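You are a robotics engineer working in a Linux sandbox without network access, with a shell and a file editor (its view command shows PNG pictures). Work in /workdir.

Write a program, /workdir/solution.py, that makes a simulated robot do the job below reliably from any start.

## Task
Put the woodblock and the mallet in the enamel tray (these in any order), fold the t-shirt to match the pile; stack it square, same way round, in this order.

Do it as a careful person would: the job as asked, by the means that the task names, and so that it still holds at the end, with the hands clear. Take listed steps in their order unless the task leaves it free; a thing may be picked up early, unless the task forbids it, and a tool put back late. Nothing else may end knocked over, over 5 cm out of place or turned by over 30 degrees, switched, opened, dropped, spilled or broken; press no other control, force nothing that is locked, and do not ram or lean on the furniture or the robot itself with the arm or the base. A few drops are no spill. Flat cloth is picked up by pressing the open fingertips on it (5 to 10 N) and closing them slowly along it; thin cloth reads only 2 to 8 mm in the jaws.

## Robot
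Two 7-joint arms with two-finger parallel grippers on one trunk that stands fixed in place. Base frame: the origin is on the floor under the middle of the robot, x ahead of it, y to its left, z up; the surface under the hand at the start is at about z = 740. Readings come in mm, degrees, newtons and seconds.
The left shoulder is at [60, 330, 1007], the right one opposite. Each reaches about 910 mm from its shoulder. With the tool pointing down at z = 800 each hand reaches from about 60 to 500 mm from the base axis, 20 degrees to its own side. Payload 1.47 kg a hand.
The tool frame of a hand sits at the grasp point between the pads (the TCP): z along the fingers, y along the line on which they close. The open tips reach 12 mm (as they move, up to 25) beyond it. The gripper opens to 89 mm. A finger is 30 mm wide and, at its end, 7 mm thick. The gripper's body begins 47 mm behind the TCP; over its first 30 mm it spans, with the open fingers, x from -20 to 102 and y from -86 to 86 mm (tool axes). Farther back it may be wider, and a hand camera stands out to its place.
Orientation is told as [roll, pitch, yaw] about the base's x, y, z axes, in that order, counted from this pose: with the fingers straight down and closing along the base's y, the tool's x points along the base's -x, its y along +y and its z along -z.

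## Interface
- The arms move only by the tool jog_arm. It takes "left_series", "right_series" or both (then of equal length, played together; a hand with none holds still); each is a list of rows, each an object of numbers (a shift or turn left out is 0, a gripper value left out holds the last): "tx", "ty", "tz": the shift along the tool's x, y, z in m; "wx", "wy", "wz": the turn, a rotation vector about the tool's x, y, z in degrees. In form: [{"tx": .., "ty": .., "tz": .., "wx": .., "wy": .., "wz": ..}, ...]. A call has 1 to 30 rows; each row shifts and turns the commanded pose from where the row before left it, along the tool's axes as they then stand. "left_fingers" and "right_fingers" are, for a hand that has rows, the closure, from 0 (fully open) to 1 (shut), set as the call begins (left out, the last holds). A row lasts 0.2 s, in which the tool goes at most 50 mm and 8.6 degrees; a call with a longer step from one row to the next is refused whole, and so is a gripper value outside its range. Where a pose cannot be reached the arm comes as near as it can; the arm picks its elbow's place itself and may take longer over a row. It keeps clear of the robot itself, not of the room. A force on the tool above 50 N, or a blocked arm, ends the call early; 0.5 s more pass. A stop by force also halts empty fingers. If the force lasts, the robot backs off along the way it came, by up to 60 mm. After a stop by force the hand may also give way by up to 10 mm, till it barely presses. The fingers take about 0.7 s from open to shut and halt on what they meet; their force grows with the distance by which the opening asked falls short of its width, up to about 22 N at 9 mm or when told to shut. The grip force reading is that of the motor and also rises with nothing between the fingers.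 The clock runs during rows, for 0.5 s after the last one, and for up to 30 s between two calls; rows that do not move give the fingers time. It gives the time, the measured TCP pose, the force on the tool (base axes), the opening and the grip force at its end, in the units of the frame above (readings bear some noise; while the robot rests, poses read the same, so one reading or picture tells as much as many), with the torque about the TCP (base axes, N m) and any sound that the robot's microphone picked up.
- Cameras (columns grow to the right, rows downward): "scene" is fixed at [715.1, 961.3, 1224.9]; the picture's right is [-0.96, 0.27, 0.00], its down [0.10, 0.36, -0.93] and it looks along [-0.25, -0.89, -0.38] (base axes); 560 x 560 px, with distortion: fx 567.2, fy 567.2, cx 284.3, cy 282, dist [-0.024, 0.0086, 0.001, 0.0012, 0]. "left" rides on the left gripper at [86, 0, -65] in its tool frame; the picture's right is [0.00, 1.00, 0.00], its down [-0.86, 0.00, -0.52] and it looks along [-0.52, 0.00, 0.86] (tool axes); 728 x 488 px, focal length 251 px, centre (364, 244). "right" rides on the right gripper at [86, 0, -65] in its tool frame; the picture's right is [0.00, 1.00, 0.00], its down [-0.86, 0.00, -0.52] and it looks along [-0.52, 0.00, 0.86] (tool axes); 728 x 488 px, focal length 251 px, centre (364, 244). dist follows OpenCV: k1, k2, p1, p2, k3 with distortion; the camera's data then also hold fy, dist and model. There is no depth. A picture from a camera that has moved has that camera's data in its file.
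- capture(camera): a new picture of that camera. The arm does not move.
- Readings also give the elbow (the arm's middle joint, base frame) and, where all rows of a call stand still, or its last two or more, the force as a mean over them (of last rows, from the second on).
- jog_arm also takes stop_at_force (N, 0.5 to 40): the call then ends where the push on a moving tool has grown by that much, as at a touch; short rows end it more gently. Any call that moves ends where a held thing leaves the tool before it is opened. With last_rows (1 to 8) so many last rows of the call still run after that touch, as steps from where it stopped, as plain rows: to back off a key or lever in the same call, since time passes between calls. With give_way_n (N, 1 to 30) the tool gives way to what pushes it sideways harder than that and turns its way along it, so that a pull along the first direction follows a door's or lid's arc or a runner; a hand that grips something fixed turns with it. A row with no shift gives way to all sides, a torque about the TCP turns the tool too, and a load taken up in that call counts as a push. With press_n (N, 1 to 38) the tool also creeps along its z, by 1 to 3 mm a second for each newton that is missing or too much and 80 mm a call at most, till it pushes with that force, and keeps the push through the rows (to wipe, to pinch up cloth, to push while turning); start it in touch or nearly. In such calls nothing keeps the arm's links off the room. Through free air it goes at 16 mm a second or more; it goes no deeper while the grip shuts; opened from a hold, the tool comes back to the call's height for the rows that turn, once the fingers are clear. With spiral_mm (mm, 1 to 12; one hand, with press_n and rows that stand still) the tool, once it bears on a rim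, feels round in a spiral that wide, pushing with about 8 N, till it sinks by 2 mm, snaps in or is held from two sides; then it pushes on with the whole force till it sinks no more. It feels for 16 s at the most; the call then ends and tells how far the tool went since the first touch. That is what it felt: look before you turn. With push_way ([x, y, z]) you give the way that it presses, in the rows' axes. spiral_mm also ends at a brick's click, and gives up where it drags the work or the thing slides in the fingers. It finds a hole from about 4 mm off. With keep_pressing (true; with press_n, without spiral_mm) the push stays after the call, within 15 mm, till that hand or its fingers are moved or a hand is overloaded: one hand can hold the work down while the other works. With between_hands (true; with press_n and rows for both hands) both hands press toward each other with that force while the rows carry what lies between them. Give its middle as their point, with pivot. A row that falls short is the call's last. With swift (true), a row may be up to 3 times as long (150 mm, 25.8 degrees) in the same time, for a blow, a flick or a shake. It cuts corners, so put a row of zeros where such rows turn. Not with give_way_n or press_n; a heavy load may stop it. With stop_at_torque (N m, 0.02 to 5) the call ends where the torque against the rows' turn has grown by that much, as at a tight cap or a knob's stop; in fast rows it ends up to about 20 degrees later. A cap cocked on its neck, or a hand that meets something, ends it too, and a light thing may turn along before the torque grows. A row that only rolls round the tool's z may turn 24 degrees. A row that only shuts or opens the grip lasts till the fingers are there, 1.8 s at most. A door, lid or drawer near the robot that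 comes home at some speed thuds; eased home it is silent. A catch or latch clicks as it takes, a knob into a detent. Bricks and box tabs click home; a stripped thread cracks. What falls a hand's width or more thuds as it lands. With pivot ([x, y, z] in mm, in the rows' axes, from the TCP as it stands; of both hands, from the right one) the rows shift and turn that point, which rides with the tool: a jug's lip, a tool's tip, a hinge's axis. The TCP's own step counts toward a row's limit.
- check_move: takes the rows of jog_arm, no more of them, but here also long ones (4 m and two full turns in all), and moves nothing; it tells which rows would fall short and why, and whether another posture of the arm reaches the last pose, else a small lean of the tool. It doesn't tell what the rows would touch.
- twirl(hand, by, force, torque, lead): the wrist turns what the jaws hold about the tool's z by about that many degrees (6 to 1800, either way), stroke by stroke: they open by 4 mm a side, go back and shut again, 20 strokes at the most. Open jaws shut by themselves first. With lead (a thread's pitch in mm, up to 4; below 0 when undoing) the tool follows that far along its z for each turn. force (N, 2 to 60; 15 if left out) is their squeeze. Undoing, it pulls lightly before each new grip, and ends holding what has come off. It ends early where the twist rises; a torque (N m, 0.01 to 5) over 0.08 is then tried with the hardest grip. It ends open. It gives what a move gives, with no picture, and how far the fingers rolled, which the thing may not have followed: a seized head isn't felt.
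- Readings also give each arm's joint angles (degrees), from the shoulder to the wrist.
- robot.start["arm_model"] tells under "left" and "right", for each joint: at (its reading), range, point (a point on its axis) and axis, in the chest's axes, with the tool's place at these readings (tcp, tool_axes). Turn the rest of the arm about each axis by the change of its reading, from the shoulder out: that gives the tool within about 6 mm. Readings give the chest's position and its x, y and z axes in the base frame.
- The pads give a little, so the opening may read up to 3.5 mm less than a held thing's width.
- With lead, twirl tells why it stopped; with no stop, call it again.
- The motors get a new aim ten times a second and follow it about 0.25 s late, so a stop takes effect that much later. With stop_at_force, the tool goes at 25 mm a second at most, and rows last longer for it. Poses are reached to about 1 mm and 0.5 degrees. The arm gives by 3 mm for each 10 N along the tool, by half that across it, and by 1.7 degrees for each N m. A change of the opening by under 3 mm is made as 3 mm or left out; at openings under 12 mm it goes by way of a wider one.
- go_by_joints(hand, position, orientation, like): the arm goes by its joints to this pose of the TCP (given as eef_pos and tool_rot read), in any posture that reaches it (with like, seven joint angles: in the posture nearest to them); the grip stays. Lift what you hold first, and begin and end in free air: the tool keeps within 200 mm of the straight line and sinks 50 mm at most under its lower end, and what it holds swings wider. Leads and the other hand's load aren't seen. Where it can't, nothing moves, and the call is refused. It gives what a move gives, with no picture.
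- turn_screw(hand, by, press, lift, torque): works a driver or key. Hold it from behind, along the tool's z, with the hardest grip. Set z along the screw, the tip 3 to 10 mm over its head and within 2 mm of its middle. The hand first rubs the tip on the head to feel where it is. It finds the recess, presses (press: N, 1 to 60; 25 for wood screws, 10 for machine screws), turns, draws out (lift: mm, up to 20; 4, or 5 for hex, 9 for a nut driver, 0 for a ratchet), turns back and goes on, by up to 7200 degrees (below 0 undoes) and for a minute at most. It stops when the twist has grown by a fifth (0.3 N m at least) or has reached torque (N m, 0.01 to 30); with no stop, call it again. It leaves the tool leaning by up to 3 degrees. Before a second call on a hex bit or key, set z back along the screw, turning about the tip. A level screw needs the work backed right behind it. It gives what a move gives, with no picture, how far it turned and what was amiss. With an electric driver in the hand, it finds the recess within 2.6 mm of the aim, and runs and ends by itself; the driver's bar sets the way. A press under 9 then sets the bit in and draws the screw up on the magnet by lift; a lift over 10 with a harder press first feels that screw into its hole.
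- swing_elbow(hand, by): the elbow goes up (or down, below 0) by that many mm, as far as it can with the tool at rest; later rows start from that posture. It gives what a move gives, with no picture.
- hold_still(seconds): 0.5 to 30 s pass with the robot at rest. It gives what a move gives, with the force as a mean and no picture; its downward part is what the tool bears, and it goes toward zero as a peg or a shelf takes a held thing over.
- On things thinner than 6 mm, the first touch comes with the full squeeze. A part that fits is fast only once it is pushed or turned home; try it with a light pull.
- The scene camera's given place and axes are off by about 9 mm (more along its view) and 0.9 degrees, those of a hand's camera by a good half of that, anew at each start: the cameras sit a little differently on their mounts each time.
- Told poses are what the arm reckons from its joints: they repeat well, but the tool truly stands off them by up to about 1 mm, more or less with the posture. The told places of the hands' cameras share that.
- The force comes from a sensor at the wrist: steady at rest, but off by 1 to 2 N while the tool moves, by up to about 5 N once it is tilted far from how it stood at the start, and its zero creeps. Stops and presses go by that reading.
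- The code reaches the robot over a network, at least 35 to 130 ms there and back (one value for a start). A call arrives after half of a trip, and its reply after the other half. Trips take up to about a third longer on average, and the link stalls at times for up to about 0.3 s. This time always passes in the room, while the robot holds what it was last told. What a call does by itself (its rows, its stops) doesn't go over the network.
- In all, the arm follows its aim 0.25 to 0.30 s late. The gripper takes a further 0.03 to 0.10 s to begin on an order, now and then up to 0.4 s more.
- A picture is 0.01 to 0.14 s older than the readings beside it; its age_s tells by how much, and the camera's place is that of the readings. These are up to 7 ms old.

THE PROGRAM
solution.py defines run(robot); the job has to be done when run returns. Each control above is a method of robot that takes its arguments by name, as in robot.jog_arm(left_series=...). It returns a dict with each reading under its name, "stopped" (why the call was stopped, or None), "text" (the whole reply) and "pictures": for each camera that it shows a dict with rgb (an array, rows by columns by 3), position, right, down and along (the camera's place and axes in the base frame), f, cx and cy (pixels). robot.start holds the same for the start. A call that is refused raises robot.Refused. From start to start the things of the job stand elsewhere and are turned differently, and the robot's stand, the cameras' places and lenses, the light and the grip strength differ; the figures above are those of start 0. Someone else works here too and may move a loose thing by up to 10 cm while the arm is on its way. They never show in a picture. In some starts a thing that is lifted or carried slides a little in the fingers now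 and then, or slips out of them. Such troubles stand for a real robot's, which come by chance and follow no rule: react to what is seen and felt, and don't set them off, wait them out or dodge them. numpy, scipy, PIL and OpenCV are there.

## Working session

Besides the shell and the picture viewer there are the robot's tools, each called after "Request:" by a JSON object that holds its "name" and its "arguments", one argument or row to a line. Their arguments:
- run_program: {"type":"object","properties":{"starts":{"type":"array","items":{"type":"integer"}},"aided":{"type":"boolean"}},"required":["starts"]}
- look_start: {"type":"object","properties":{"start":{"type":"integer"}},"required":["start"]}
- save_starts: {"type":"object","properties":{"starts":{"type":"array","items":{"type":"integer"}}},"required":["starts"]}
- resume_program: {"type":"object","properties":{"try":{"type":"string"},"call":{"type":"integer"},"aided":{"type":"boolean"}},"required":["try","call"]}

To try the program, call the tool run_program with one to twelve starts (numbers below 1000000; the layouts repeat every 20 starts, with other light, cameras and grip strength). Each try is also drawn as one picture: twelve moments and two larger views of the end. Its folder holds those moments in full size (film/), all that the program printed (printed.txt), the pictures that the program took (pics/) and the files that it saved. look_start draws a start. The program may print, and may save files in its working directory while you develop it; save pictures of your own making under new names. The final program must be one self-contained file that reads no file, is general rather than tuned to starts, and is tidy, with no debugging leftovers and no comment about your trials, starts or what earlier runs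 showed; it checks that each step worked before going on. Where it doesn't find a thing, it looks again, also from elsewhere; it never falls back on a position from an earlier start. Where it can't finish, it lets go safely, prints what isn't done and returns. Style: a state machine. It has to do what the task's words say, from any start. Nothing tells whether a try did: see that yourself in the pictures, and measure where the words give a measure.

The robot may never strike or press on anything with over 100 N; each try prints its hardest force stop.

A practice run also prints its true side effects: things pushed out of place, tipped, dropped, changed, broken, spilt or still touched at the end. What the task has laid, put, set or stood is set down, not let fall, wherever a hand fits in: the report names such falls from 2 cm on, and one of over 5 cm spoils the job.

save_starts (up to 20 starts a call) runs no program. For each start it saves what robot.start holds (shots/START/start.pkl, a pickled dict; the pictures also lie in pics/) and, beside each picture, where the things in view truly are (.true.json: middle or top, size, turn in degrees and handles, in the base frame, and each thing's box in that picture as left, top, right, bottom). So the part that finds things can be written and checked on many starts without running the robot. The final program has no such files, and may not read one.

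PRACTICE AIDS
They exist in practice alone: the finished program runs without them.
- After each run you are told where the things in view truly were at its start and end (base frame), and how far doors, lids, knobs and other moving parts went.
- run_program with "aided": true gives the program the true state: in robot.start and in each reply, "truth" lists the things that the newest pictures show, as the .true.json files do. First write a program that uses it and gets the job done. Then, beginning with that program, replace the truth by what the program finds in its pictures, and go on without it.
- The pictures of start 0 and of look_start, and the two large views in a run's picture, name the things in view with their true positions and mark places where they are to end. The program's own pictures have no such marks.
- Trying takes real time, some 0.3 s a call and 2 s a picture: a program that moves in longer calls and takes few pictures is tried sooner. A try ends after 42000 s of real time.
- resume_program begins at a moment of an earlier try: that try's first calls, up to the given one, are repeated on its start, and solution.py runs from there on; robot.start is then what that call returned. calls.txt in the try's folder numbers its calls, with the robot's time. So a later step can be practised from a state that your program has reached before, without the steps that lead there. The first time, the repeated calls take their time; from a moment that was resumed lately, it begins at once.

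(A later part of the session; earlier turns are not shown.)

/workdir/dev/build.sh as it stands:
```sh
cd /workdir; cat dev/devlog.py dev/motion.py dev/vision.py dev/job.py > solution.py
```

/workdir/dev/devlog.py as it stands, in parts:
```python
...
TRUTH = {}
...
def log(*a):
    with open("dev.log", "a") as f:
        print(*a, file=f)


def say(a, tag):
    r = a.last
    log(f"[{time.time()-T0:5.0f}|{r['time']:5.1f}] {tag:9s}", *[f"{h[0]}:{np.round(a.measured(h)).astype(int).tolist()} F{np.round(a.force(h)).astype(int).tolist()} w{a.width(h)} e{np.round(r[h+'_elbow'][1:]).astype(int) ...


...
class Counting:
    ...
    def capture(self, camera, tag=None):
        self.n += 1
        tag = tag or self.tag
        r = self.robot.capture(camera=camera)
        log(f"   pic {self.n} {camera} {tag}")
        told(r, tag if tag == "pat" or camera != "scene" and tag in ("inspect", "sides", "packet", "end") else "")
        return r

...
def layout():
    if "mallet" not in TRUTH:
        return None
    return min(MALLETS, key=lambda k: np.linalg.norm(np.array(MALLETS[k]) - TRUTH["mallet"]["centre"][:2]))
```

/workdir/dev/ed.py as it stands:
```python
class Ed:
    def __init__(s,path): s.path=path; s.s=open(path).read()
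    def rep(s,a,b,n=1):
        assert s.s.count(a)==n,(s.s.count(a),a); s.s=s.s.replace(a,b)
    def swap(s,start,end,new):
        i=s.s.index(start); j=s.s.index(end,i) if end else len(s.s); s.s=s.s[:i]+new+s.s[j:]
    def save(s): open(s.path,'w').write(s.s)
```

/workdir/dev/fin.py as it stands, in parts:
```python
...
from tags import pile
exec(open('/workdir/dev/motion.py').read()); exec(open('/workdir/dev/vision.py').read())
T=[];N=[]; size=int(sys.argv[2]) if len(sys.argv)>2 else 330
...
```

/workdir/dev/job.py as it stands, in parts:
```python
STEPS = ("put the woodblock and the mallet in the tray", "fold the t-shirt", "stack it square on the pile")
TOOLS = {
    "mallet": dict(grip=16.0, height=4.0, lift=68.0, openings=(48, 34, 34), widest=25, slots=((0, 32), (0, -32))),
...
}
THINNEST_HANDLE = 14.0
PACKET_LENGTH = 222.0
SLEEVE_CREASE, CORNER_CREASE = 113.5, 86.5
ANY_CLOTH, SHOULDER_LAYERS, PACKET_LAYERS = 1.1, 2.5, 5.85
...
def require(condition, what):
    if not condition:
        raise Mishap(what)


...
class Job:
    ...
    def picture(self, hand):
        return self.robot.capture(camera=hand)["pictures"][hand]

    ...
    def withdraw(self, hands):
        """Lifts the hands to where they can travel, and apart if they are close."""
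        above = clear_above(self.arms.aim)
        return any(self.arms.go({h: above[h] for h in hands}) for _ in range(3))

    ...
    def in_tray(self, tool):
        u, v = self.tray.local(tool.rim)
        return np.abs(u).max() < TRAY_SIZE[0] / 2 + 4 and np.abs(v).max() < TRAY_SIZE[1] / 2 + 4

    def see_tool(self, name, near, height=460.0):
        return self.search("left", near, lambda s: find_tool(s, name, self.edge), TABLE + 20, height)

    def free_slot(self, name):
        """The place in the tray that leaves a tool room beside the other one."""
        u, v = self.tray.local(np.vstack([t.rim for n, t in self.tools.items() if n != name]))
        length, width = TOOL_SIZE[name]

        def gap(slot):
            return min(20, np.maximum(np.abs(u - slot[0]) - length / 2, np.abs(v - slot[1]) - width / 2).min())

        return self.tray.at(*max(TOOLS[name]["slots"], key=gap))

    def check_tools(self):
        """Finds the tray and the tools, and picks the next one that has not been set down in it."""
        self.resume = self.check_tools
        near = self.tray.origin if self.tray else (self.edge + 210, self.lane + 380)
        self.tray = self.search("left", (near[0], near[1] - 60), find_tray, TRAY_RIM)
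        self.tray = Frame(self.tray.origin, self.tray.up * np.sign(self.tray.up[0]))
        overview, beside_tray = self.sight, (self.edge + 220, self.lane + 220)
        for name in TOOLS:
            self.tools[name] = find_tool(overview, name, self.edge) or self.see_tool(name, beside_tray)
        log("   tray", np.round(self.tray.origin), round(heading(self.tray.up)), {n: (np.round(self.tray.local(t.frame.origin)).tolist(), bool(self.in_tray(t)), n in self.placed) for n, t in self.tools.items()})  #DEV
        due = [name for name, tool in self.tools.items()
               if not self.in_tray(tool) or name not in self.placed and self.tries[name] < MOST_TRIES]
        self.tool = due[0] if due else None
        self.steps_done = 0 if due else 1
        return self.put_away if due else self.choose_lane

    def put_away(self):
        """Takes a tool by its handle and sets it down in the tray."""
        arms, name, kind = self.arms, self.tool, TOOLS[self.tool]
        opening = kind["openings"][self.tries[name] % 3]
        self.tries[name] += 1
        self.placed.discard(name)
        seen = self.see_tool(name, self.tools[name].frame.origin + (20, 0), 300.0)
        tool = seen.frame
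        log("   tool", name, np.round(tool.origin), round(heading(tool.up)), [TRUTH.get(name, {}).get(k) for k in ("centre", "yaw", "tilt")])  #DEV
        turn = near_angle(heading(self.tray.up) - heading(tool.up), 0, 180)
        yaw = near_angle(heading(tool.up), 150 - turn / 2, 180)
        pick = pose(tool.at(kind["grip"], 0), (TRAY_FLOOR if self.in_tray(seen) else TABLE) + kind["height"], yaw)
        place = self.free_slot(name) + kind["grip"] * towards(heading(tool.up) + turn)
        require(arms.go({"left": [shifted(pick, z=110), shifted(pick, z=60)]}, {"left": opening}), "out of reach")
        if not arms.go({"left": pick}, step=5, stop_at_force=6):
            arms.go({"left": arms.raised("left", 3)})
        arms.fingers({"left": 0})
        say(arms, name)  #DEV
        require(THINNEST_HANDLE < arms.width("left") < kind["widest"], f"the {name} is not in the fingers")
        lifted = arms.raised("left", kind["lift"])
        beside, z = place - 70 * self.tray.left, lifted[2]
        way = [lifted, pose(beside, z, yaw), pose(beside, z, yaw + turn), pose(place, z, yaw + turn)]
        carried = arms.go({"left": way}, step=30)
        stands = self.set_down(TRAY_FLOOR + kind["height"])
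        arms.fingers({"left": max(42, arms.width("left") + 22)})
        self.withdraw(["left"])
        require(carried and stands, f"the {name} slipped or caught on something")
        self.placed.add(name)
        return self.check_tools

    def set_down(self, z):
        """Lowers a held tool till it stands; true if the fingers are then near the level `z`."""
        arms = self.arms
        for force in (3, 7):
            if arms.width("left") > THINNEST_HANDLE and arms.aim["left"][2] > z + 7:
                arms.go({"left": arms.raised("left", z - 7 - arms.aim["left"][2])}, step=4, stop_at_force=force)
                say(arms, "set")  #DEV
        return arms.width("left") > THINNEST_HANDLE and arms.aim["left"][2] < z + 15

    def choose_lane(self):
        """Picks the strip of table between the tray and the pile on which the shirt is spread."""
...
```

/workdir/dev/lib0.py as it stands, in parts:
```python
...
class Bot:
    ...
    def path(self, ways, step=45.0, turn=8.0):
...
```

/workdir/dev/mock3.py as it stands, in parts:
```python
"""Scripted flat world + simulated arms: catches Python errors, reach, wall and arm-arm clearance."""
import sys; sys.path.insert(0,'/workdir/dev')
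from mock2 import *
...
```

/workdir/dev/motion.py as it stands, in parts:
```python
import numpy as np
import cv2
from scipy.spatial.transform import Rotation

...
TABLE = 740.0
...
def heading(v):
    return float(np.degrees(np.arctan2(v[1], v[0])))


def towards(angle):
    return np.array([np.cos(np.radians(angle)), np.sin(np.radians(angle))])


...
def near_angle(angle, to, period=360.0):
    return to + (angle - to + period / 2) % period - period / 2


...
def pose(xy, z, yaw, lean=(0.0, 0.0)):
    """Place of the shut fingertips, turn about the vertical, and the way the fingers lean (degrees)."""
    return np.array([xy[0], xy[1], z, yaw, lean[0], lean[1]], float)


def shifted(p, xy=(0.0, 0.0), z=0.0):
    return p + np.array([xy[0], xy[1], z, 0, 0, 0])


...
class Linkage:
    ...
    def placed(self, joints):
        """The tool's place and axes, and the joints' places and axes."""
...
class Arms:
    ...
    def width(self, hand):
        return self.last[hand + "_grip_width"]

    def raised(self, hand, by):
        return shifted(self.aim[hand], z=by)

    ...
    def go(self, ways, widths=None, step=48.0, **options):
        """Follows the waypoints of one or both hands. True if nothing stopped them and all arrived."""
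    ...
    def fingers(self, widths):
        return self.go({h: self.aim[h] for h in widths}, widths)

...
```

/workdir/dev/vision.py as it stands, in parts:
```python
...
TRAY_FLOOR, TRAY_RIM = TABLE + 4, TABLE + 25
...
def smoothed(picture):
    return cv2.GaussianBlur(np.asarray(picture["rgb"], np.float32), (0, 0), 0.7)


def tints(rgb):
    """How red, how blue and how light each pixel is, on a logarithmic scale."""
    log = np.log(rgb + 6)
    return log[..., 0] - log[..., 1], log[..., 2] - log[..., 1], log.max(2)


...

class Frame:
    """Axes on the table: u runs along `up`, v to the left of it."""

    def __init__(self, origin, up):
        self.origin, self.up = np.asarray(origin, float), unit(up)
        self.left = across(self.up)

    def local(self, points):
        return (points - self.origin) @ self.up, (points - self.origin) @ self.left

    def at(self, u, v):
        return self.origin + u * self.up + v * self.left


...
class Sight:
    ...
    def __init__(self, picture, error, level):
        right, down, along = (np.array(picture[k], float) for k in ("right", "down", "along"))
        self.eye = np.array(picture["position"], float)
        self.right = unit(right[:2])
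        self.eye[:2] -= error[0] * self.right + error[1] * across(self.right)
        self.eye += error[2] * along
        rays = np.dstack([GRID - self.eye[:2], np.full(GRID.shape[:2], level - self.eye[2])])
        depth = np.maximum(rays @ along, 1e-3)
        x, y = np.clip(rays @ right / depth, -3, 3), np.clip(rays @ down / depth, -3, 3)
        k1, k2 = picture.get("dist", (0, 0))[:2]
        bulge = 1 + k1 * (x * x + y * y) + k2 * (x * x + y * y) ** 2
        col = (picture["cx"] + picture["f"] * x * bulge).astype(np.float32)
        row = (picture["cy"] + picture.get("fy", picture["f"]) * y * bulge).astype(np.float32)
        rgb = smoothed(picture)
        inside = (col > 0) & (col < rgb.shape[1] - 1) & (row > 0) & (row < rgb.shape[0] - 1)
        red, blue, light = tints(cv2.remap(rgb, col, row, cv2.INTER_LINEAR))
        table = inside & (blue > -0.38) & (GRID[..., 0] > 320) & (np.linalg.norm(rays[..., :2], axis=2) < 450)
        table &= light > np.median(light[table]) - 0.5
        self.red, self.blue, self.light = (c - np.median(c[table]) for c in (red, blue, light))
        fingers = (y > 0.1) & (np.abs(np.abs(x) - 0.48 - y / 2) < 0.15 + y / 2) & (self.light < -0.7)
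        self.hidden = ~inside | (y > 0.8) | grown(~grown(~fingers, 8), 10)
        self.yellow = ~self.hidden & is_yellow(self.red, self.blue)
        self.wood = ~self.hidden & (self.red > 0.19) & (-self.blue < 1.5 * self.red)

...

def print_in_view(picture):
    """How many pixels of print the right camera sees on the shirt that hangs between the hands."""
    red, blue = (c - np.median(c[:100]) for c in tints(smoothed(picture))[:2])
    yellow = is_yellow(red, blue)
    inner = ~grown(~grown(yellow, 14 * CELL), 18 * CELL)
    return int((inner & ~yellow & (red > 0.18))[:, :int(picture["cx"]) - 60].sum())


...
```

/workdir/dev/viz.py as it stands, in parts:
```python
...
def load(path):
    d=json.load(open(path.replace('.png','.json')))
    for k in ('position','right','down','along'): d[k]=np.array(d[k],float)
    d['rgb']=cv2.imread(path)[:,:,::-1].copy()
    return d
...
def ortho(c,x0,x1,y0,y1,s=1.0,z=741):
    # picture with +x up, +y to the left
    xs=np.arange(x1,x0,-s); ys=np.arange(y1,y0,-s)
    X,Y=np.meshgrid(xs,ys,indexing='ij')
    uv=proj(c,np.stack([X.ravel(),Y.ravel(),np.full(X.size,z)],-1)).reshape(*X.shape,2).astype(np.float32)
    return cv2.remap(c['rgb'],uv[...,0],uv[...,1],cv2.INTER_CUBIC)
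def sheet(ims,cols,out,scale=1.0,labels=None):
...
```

View /tmp/seq.png

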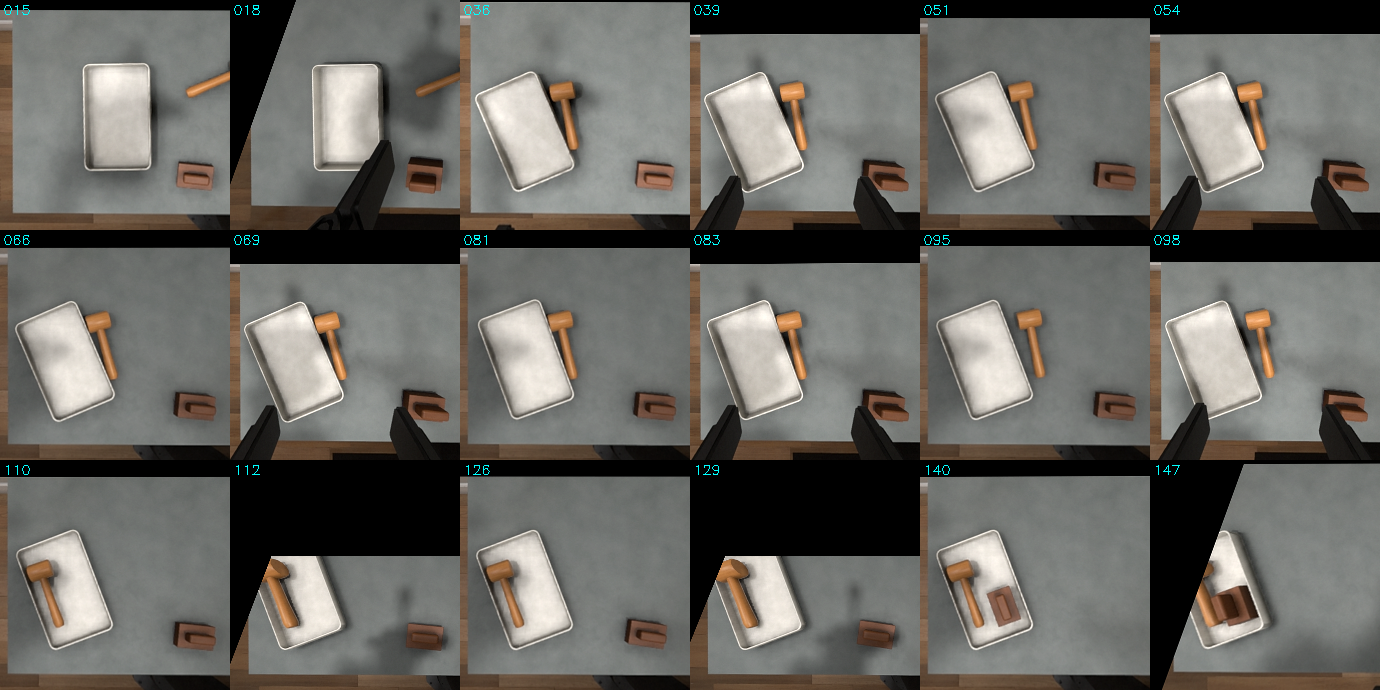

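```bash
cd /workdir; ls runs/014_start139/film | head -20; grep -h "\] set\|\] mallet" runs/013_*/dev.log | sed 's/ e\[.*//' | awk '{print $(NF-3),$(NF-2),$NF}' | head -6; python3 - <<'E'
import cv2,glob,numpy as np
F=sorted(glob.glob('/workdir/runs/014_start139/film/*.png'))
im=[cv2.imread(f) for f in F[1:2]]; print(F[1],im[0].shape)
cv2.imwrite('/tmp/seq.png',im[0])
E
```

```text
00_0s.png
01_26s.png
02_50s.png
03_68s.png
04_93s.png
05_117s.png
06_151s.png
07_194s.png
08_247s.png
09_294s.png
10_378s.png
11_444s.png
mallet l:[635,209,744,180,0,0] w20.4
set l:[522,407,748,170,0,0] w20.4
set l:[451,356,772,170,0,0] w20.0
mallet l:[514,244,744,208,0,0] w19.8
set l:[446,496,747,202,0,0] w19.8
set l:[526,459,773,202,0,0] w19.8
/workdir/runs/014_start139/film/01_26s.png (400, 640, 3)
```

View /tmp/seq.png

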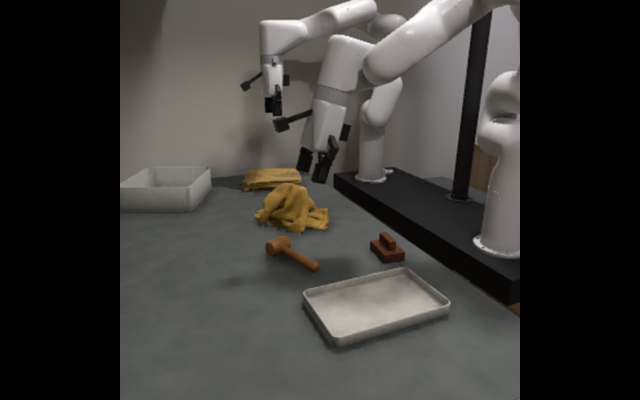

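```bash
cd /workdir; cat > solution.py <<'E'
def run(robot):
    s = robot.start
    print(s["left_eef_pos"], s["left_tool_rot"], s["left_grip_width"], s["left_moment"], s["left_wrist_force"], s["stopped"])
    for c in ("scene", "left"):
        r = robot.capture(camera=c)
    print([(t["name"], t.get("centre"), t.get("yaw"), t.get("tilt"), t.get("foot_top_z")) for t in r["truth"] if t["name"] in ("mallet", "enamel tray")])
E
```

```text
(no output)
```

Request:
{"name": "resume_program", "arguments": {
  "try": "014_start139",
  "call": 18,
  "aided": true
}}

```text
start 139: the program ran to its end; ended at 39 s after 2 calls; force stops 0; side effects: ts tray was pushed out of place; ts mallet is still touched; picture: runs/015_start139/film.png
truly, at the start (base frame, mm): woodblock middle [346.0, 256.0, 765.0], turned 174.0 degrees; tray top [480.0, 433.0, 744.0], turned -89.0 degrees; mallet middle [563.0, 204.0, 760.0], turned -157.0 degrees; yellow t-shirt middle [488.0, -43.0, 771.0], its own corners (two of the hem, then the upper outer ends) [[565.0, -36.0, 741.0], [493.0, -46.0, 741.0], [437.0, 58.0, 741.0], [542.0, -118.0, 741.0]], the middle of its top edge [403.0, -19.0, 745.0], 21% lying open; folded yellow t-shirt middle [447.0, -411.0, 771.0], turned -103.0 degrees; folded yellow t-shirt middle [457.0, -412.0, 750.0], turned -106.0 degrees; washing tub middle [817.0, -365.0, 782.0], turned -112.0 degrees; enamel tray middle [480.0, 433.0, 752.0], turned -89.0 degrees
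truly, at the end (base frame, mm): woodblock middle [346.0, 256.0, 765.0], turned 174.0 degrees; tray top [447.0, 550.0, 744.0], turned -67.0 degrees; mallet middle [486.0, 468.0, 813.0], turned -91.0 degrees; yellow t-shirt middle [488.0, -43.0, 771.0], its own corners (two of the hem, then the upper outer ends) [[565.0, -36.0, 741.0], [493.0, -46.0, 741.0], [437.0, 58.0, 741.0], [542.0, -118.0, 741.0]], the middle of its top edge [403.0, -19.0, 745.0], 21% lying open; enamel tray middle [447.0, 550.0, 752.0], turned -67.0 degrees; folded yellow t-shirt middle [447.0, -411.0, 771.0], turned -103.0 degrees; folded yellow t-shirt middle [457.0, -412.0, 750.0], turned -106.0 degrees
[495.7, 467.9, 836.9] [-0.2, -0.1, -179.9] 20.9 [-0.02, -0.03, 0.0] [0.3, -0.6, -0.7] None
[('mallet', [486.0, 468.0, 813.0], -91.0, 54, [739.0, 887.0]), ('enamel tray', [447.0, 550.0, 752.0], -67.0, 0, [740.0, 765.0])]
```

```bash
cd /workdir; cp old/solution_014.py solution.py; python3 - <<'E'
import cv2,glob,numpy as np
F=sorted(glob.glob('/workdir/runs/015_start139/pics/*.png')); print([f.split('/')[-1] for f in F])
s=cv2.imread([f for f in F if 'scene' in f][-1]); l=cv2.imread([f for f in F if 'left' in f][-1])
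s=cv2.resize(s[230:480,230:480],(400,400),interpolation=cv2.INTER_CUBIC); l=cv2.resize(l,(597,400))
cv2.imwrite('/tmp/seq.png',np.hstack([s,l]))
E
```

```text
['026_scene.png', '027_left.png']
```

View /tmp/seq.png

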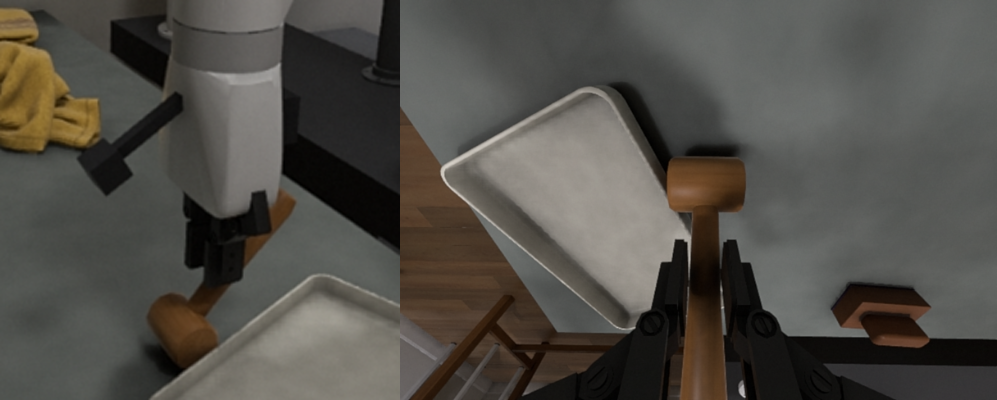

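```bash
cd /workdir; cat > /tmp/e.py <<'E'
import sys; sys.path.insert(0,'/workdir/dev')
from ed import Ed
v=Ed('/workdir/dev/vision.py')
v.rep('''class Frame:''','''def is_wood(red, blue):
    return (red > 0.19) & (-blue < 1.5 * red)


class Frame:''')
v.rep('''        self.red, self.blue, self.light = (c - np.median(c[table]) for c in (red, blue, light))
''','''        self.neutral = [np.median(c[table]) for c in (red, blue, light)]
        self.red, self.blue, self.light = (c - n for c, n in zip((red, blue, light), self.neutral))
''')
v.rep('~self.hidden & (self.red > 0.19) & (-self.blue < 1.5 * self.red)','~self.hidden & is_wood(self.red, self.blue)')
v.rep('''def print_in_view(picture):''','''def held_outline(picture, neutral):
    """The pixels, ahead of the fingers, of the wooden thing that they hold."""
    red, blue = (cv2.blur(c - n, (5, 5)) for c, n in zip(tints(smoothed(picture)), neutral[:2]))
    wood = is_wood(red, blue)[:int(picture["cy"] + 0.3 * picture["f"])]
    labels = cv2.connectedComponents(wood.astype(np.uint8))[1]
    middle = int(picture["cx"])
    return wood & np.isin(labels, labels[-20:, middle - 6:middle + 7])


def likeness(a, b):
    return (a & b).sum() / max(1, (a | b).sum())


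def print_in_view(picture):''')
v.save()
m=Ed('/workdir/dev/motion.py')
m.rep('import numpy as np\nimport cv2\n','from collections import namedtuple\n\nimport cv2\nimport numpy as np\n')
m.save()
e=Ed('/workdir/dev/job.py')
e.swap('TOOLS = {','THINNEST','''Grip = namedtuple("Grip", "offset height opening widest")
Tool = namedtuple("Tool", "grips lift higher slots")
TOOLS = {
    "mallet": Tool(grips=(Grip(16, 4, 48, 25), Grip(16, 4, 32, 25), Grip(57, 26, 68, 56)),
                   lift=68, higher=70, slots=((0, 32), (0, -32))),
    "woodblock": Tool(grips=(Grip(0, 28, 44, 25), Grip(0, 28, 44, 40), Grip(0, 28, 76, 58)),
                      lift=47, higher=30, slots=((-45, -32), (45, -32), (-45, 32), (45, 32))),
}
''')
e.rep('TOOLS[name]["slots"]','TOOLS[name].slots')
e.rep('SLEEVE_CREASE, CORNER_CREASE = 113.5, 86.5','SLEEVE_CREASE, CORNER_CREASE = 112.0, 86.0')
e.swap('    def put_away(self):','    def set_down','''    def put_away(self):
        """Takes a tool, by another grip at each try, and sets it down in the tray."""
        arms, name, kind = self.arms, self.tool, TOOLS[self.tool]
        grip = kind.grips[self.tries[name] % len(kind.grips)]
        if TOOLS_ONLY and name == "mallet" and layout() in (1, 2, 7): grip = kind.grips[2]  #DEV
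        self.tries[name] += 1
        self.placed.discard(name)
        seen = self.see_tool(name, self.tools[name].frame.origin + (20, 0), 300.0)
        along = heading(seen.frame.up)
        log("   tool", name, np.round(seen.frame.origin), round(along), [TRUTH.get(name, {}).get(k) for k in ("centre", "yaw", "tilt")])  #DEV
        turn = near_angle(heading(self.tray.up) - along, 0, 180)
        yaw = near_angle(along, 150 - turn / 2, 180)
        pick = pose(seen.frame.at(grip.offset, 0), (TRAY_FLOOR if self.in_tray(seen) else TABLE) + grip.height, yaw)
        require(arms.go({"left": [shifted(pick, z=110), shifted(pick, z=60)]}, {"left": grip.opening}), "out of reach")
        if not arms.go({"left": pick}, step=5, stop_at_force=6):
            arms.go({"left": arms.raised("left", 3)})
        arms.fingers({"left": 0})
        say(arms, name)  #DEV
        require(THINNEST_HANDLE < arms.width("left") < grip.widest, f"the {name} is not in the fingers")
        place = self.free_slot(name) + grip.offset * towards(along + turn)
        carried = self.carry_tool(pose(place, arms.aim["left"][2] + kind.lift, yaw + turn), kind.higher)
        stands = self.set_down(TRAY_FLOOR + grip.height)
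        arms.fingers({"left": max(42, arms.width("left") + 16)})
        self.withdraw(["left"])
        require(carried and stands, f"the {name} slipped or caught on something")
        self.placed.add(name)
        return self.check_tools

    def carry_tool(self, to, higher):
        """Lifts a tool and carries it in short stretches; once it is seen to have slid, it goes on `higher` up."""
        arms = self.arms
        gripped = held_outline(self.picture("left"), self.sight.neutral)
        start = arms.raised("left", to[2] - arms.aim["left"][2])
        count = int(max(np.linalg.norm(to[:2] - start[:2]) / 30, abs(to[3] - start[3]) / 15)) + 1
        for stop in np.linspace(start, to, count, endpoint=False):
            if not arms.go({"left": stop}, step=30):
                return False
            alike = likeness(gripped, held_outline(self.picture("left"), self.sight.neutral))
            log("   held", self.tool, int(gripped.sum()), f"{alike:.2f}", [TRUTH.get(self.tool, {}).get(k) for k in ("foot_top_z", "tilt")])  #DEV
            if alike < 0.7:
                print(f"the {self.tool} has slid in the fingers")
                return arms.go({"left": [shifted(stop, z=higher), shifted(to, z=higher)]}, step=30)
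        return arms.go({"left": to}, step=30)

''')
e.rep('''        self.steps_done = 0 if due else 1
''','''        self.steps_done = 0 if due else 1
        if TOOLS_ONLY and not due: return None  #DEV
''')
e.rep('def run(robot):','TOOLS_ONLY = False  #DEV\ndef run(robot):')
e.save()
E
python3 /tmp/e.py; sh dev/build.sh; python3 dev/mock3.py 3 2>&1 | tail -5 | cut -c1-200; sed -i 's/^TOOLS_ONLY = False/TOOLS_ONLY = True/' solution.py
cat > /tmp/m.py <<'E'
import sys,glob; sys.path.insert(0,'/workdir/dev')
from viz import *
T=[];L=[]
for r,x,y in(('133',470,330),('136',480,370),('141',470,330)):
  for f in [f for f in sorted(glob.glob(f'/workdir/runs/014_start{r}/pics/*_left.png')) if '/000_' not in f][2:10]:
    sp=560; im=ortho(load(f),x-sp/2,x+sp/2,y-sp/2,y+sp/2,sp/160,760)[:160,:160]; T.append(np.clip(im*(235/np.percentile(im,99)),0,255).astype(np.uint8)); L.append(r+':'+f.split('/')[-1][:3])
sheet(T,8,'/tmp/seq.png',labels=L)
E
python3 /tmp/m.py
```

```text
the mallet has slid in the fingers
the woodblock has slid in the fingers
done
3 robot time 291 calls 140 pics 44 cpu 14
     stack wall 25 (7, [348, -359, 977])
```

View /tmp/seq.png

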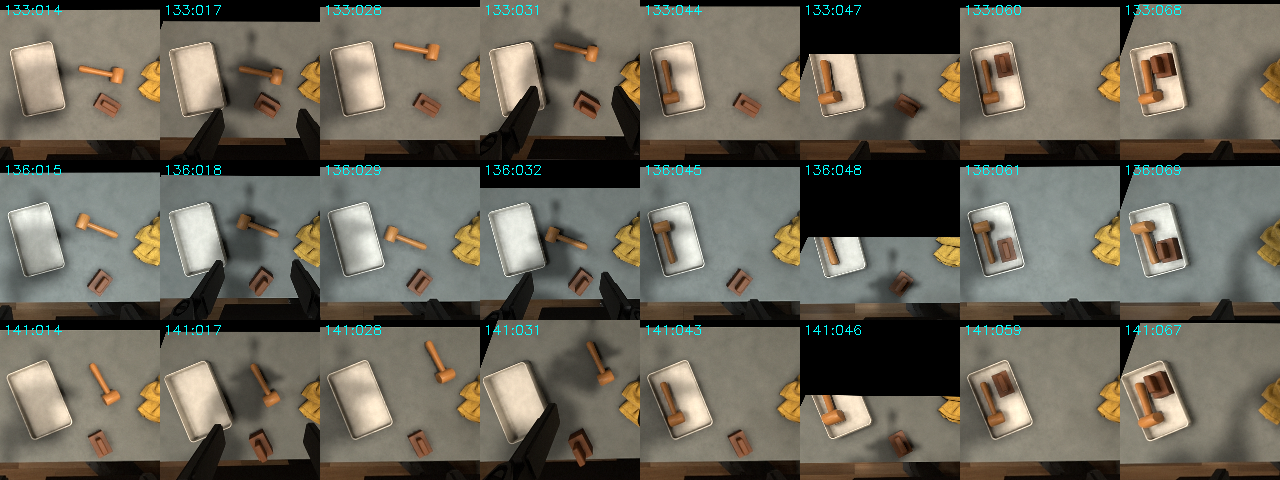

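```bash
cd /workdir; wc -l solution.py dev/*.py; grep -n "TOOLS_ONLY\|TRUTH" solution.py
```

```text
  1217 solution.py
    18 dev/chroma.py
    29 dev/corn.py
    57 dev/devlog.py
    17 dev/devtools.py
    52 dev/dry.py
    42 dev/e1.py
    41 dev/e2.py
   188 dev/e3.py
     7 dev/ed.py
    19 dev/fin.py
    23 dev/final.py
    14 dev/half.py
   597 dev/job.py
    41 dev/k1.py
    12 dev/key.py
    21 dev/kin.py
    14 dev/lab.py
   119 dev/lib0.py
    40 dev/mock.py
   112 dev/mock2.py
   113 dev/mock3.py
   257 dev/motion.py
    17 dev/mounts.py
    13 dev/pk.py
    21 dev/res.py
    26 dev/seq.py
    15 dev/show4.py
    17 dev/t1.py
    27 dev/t2.py
    12 dev/t3.py
    51 dev/tags.py
    10 dev/tl.py
    12 dev/tl2.py
     7 dev/tl3.py
   306 dev/vision.py
    26 dev/viz.py
    23 dev/wb.py
    18 dev/wb2.py
  3651 total
3:TRUTH = {}
19:        TRUTH[t["name"] + ("0" if "folded" in t["name"] and t["centre"][2] < 760 else "")] = t
53:    if "mallet" not in TRUTH:
55:    return min(MALLETS, key=lambda k: np.linalg.norm(np.array(MALLETS[k]) - TRUTH["mallet"]["centre"][:2]))
736:        log("   pile", np.round(self.pile.origin), round(heading(self.pile.up)), f"{pile.length:.0f}x{pile.width:.0f}", [TRUTH.get("folded yellow t-shirt", {}).get(k) for k in ("centre", "yaw")])  #DEV
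877:        if TOOLS_ONLY and not due: return None  #DEV
884:        if TOOLS_ONLY and name == "mallet" and layout() in (1, 2, 7): grip = kind.grips[2]  #DEV
889:        log("   tool", name, np.round(seen.frame.origin), round(along), [TRUTH.get(name, {}).get(k) for k in ("centre", "yaw", "tilt")])  #DEV
918:            log("   held", self.tool, int(gripped.sum()), f"{alike:.2f}", [TRUTH.get(self.tool, {}).get(k) for k in ("foot_top_z", "tilt")])  #DEV
1201:TOOLS_ONLY = True  #DEV
```

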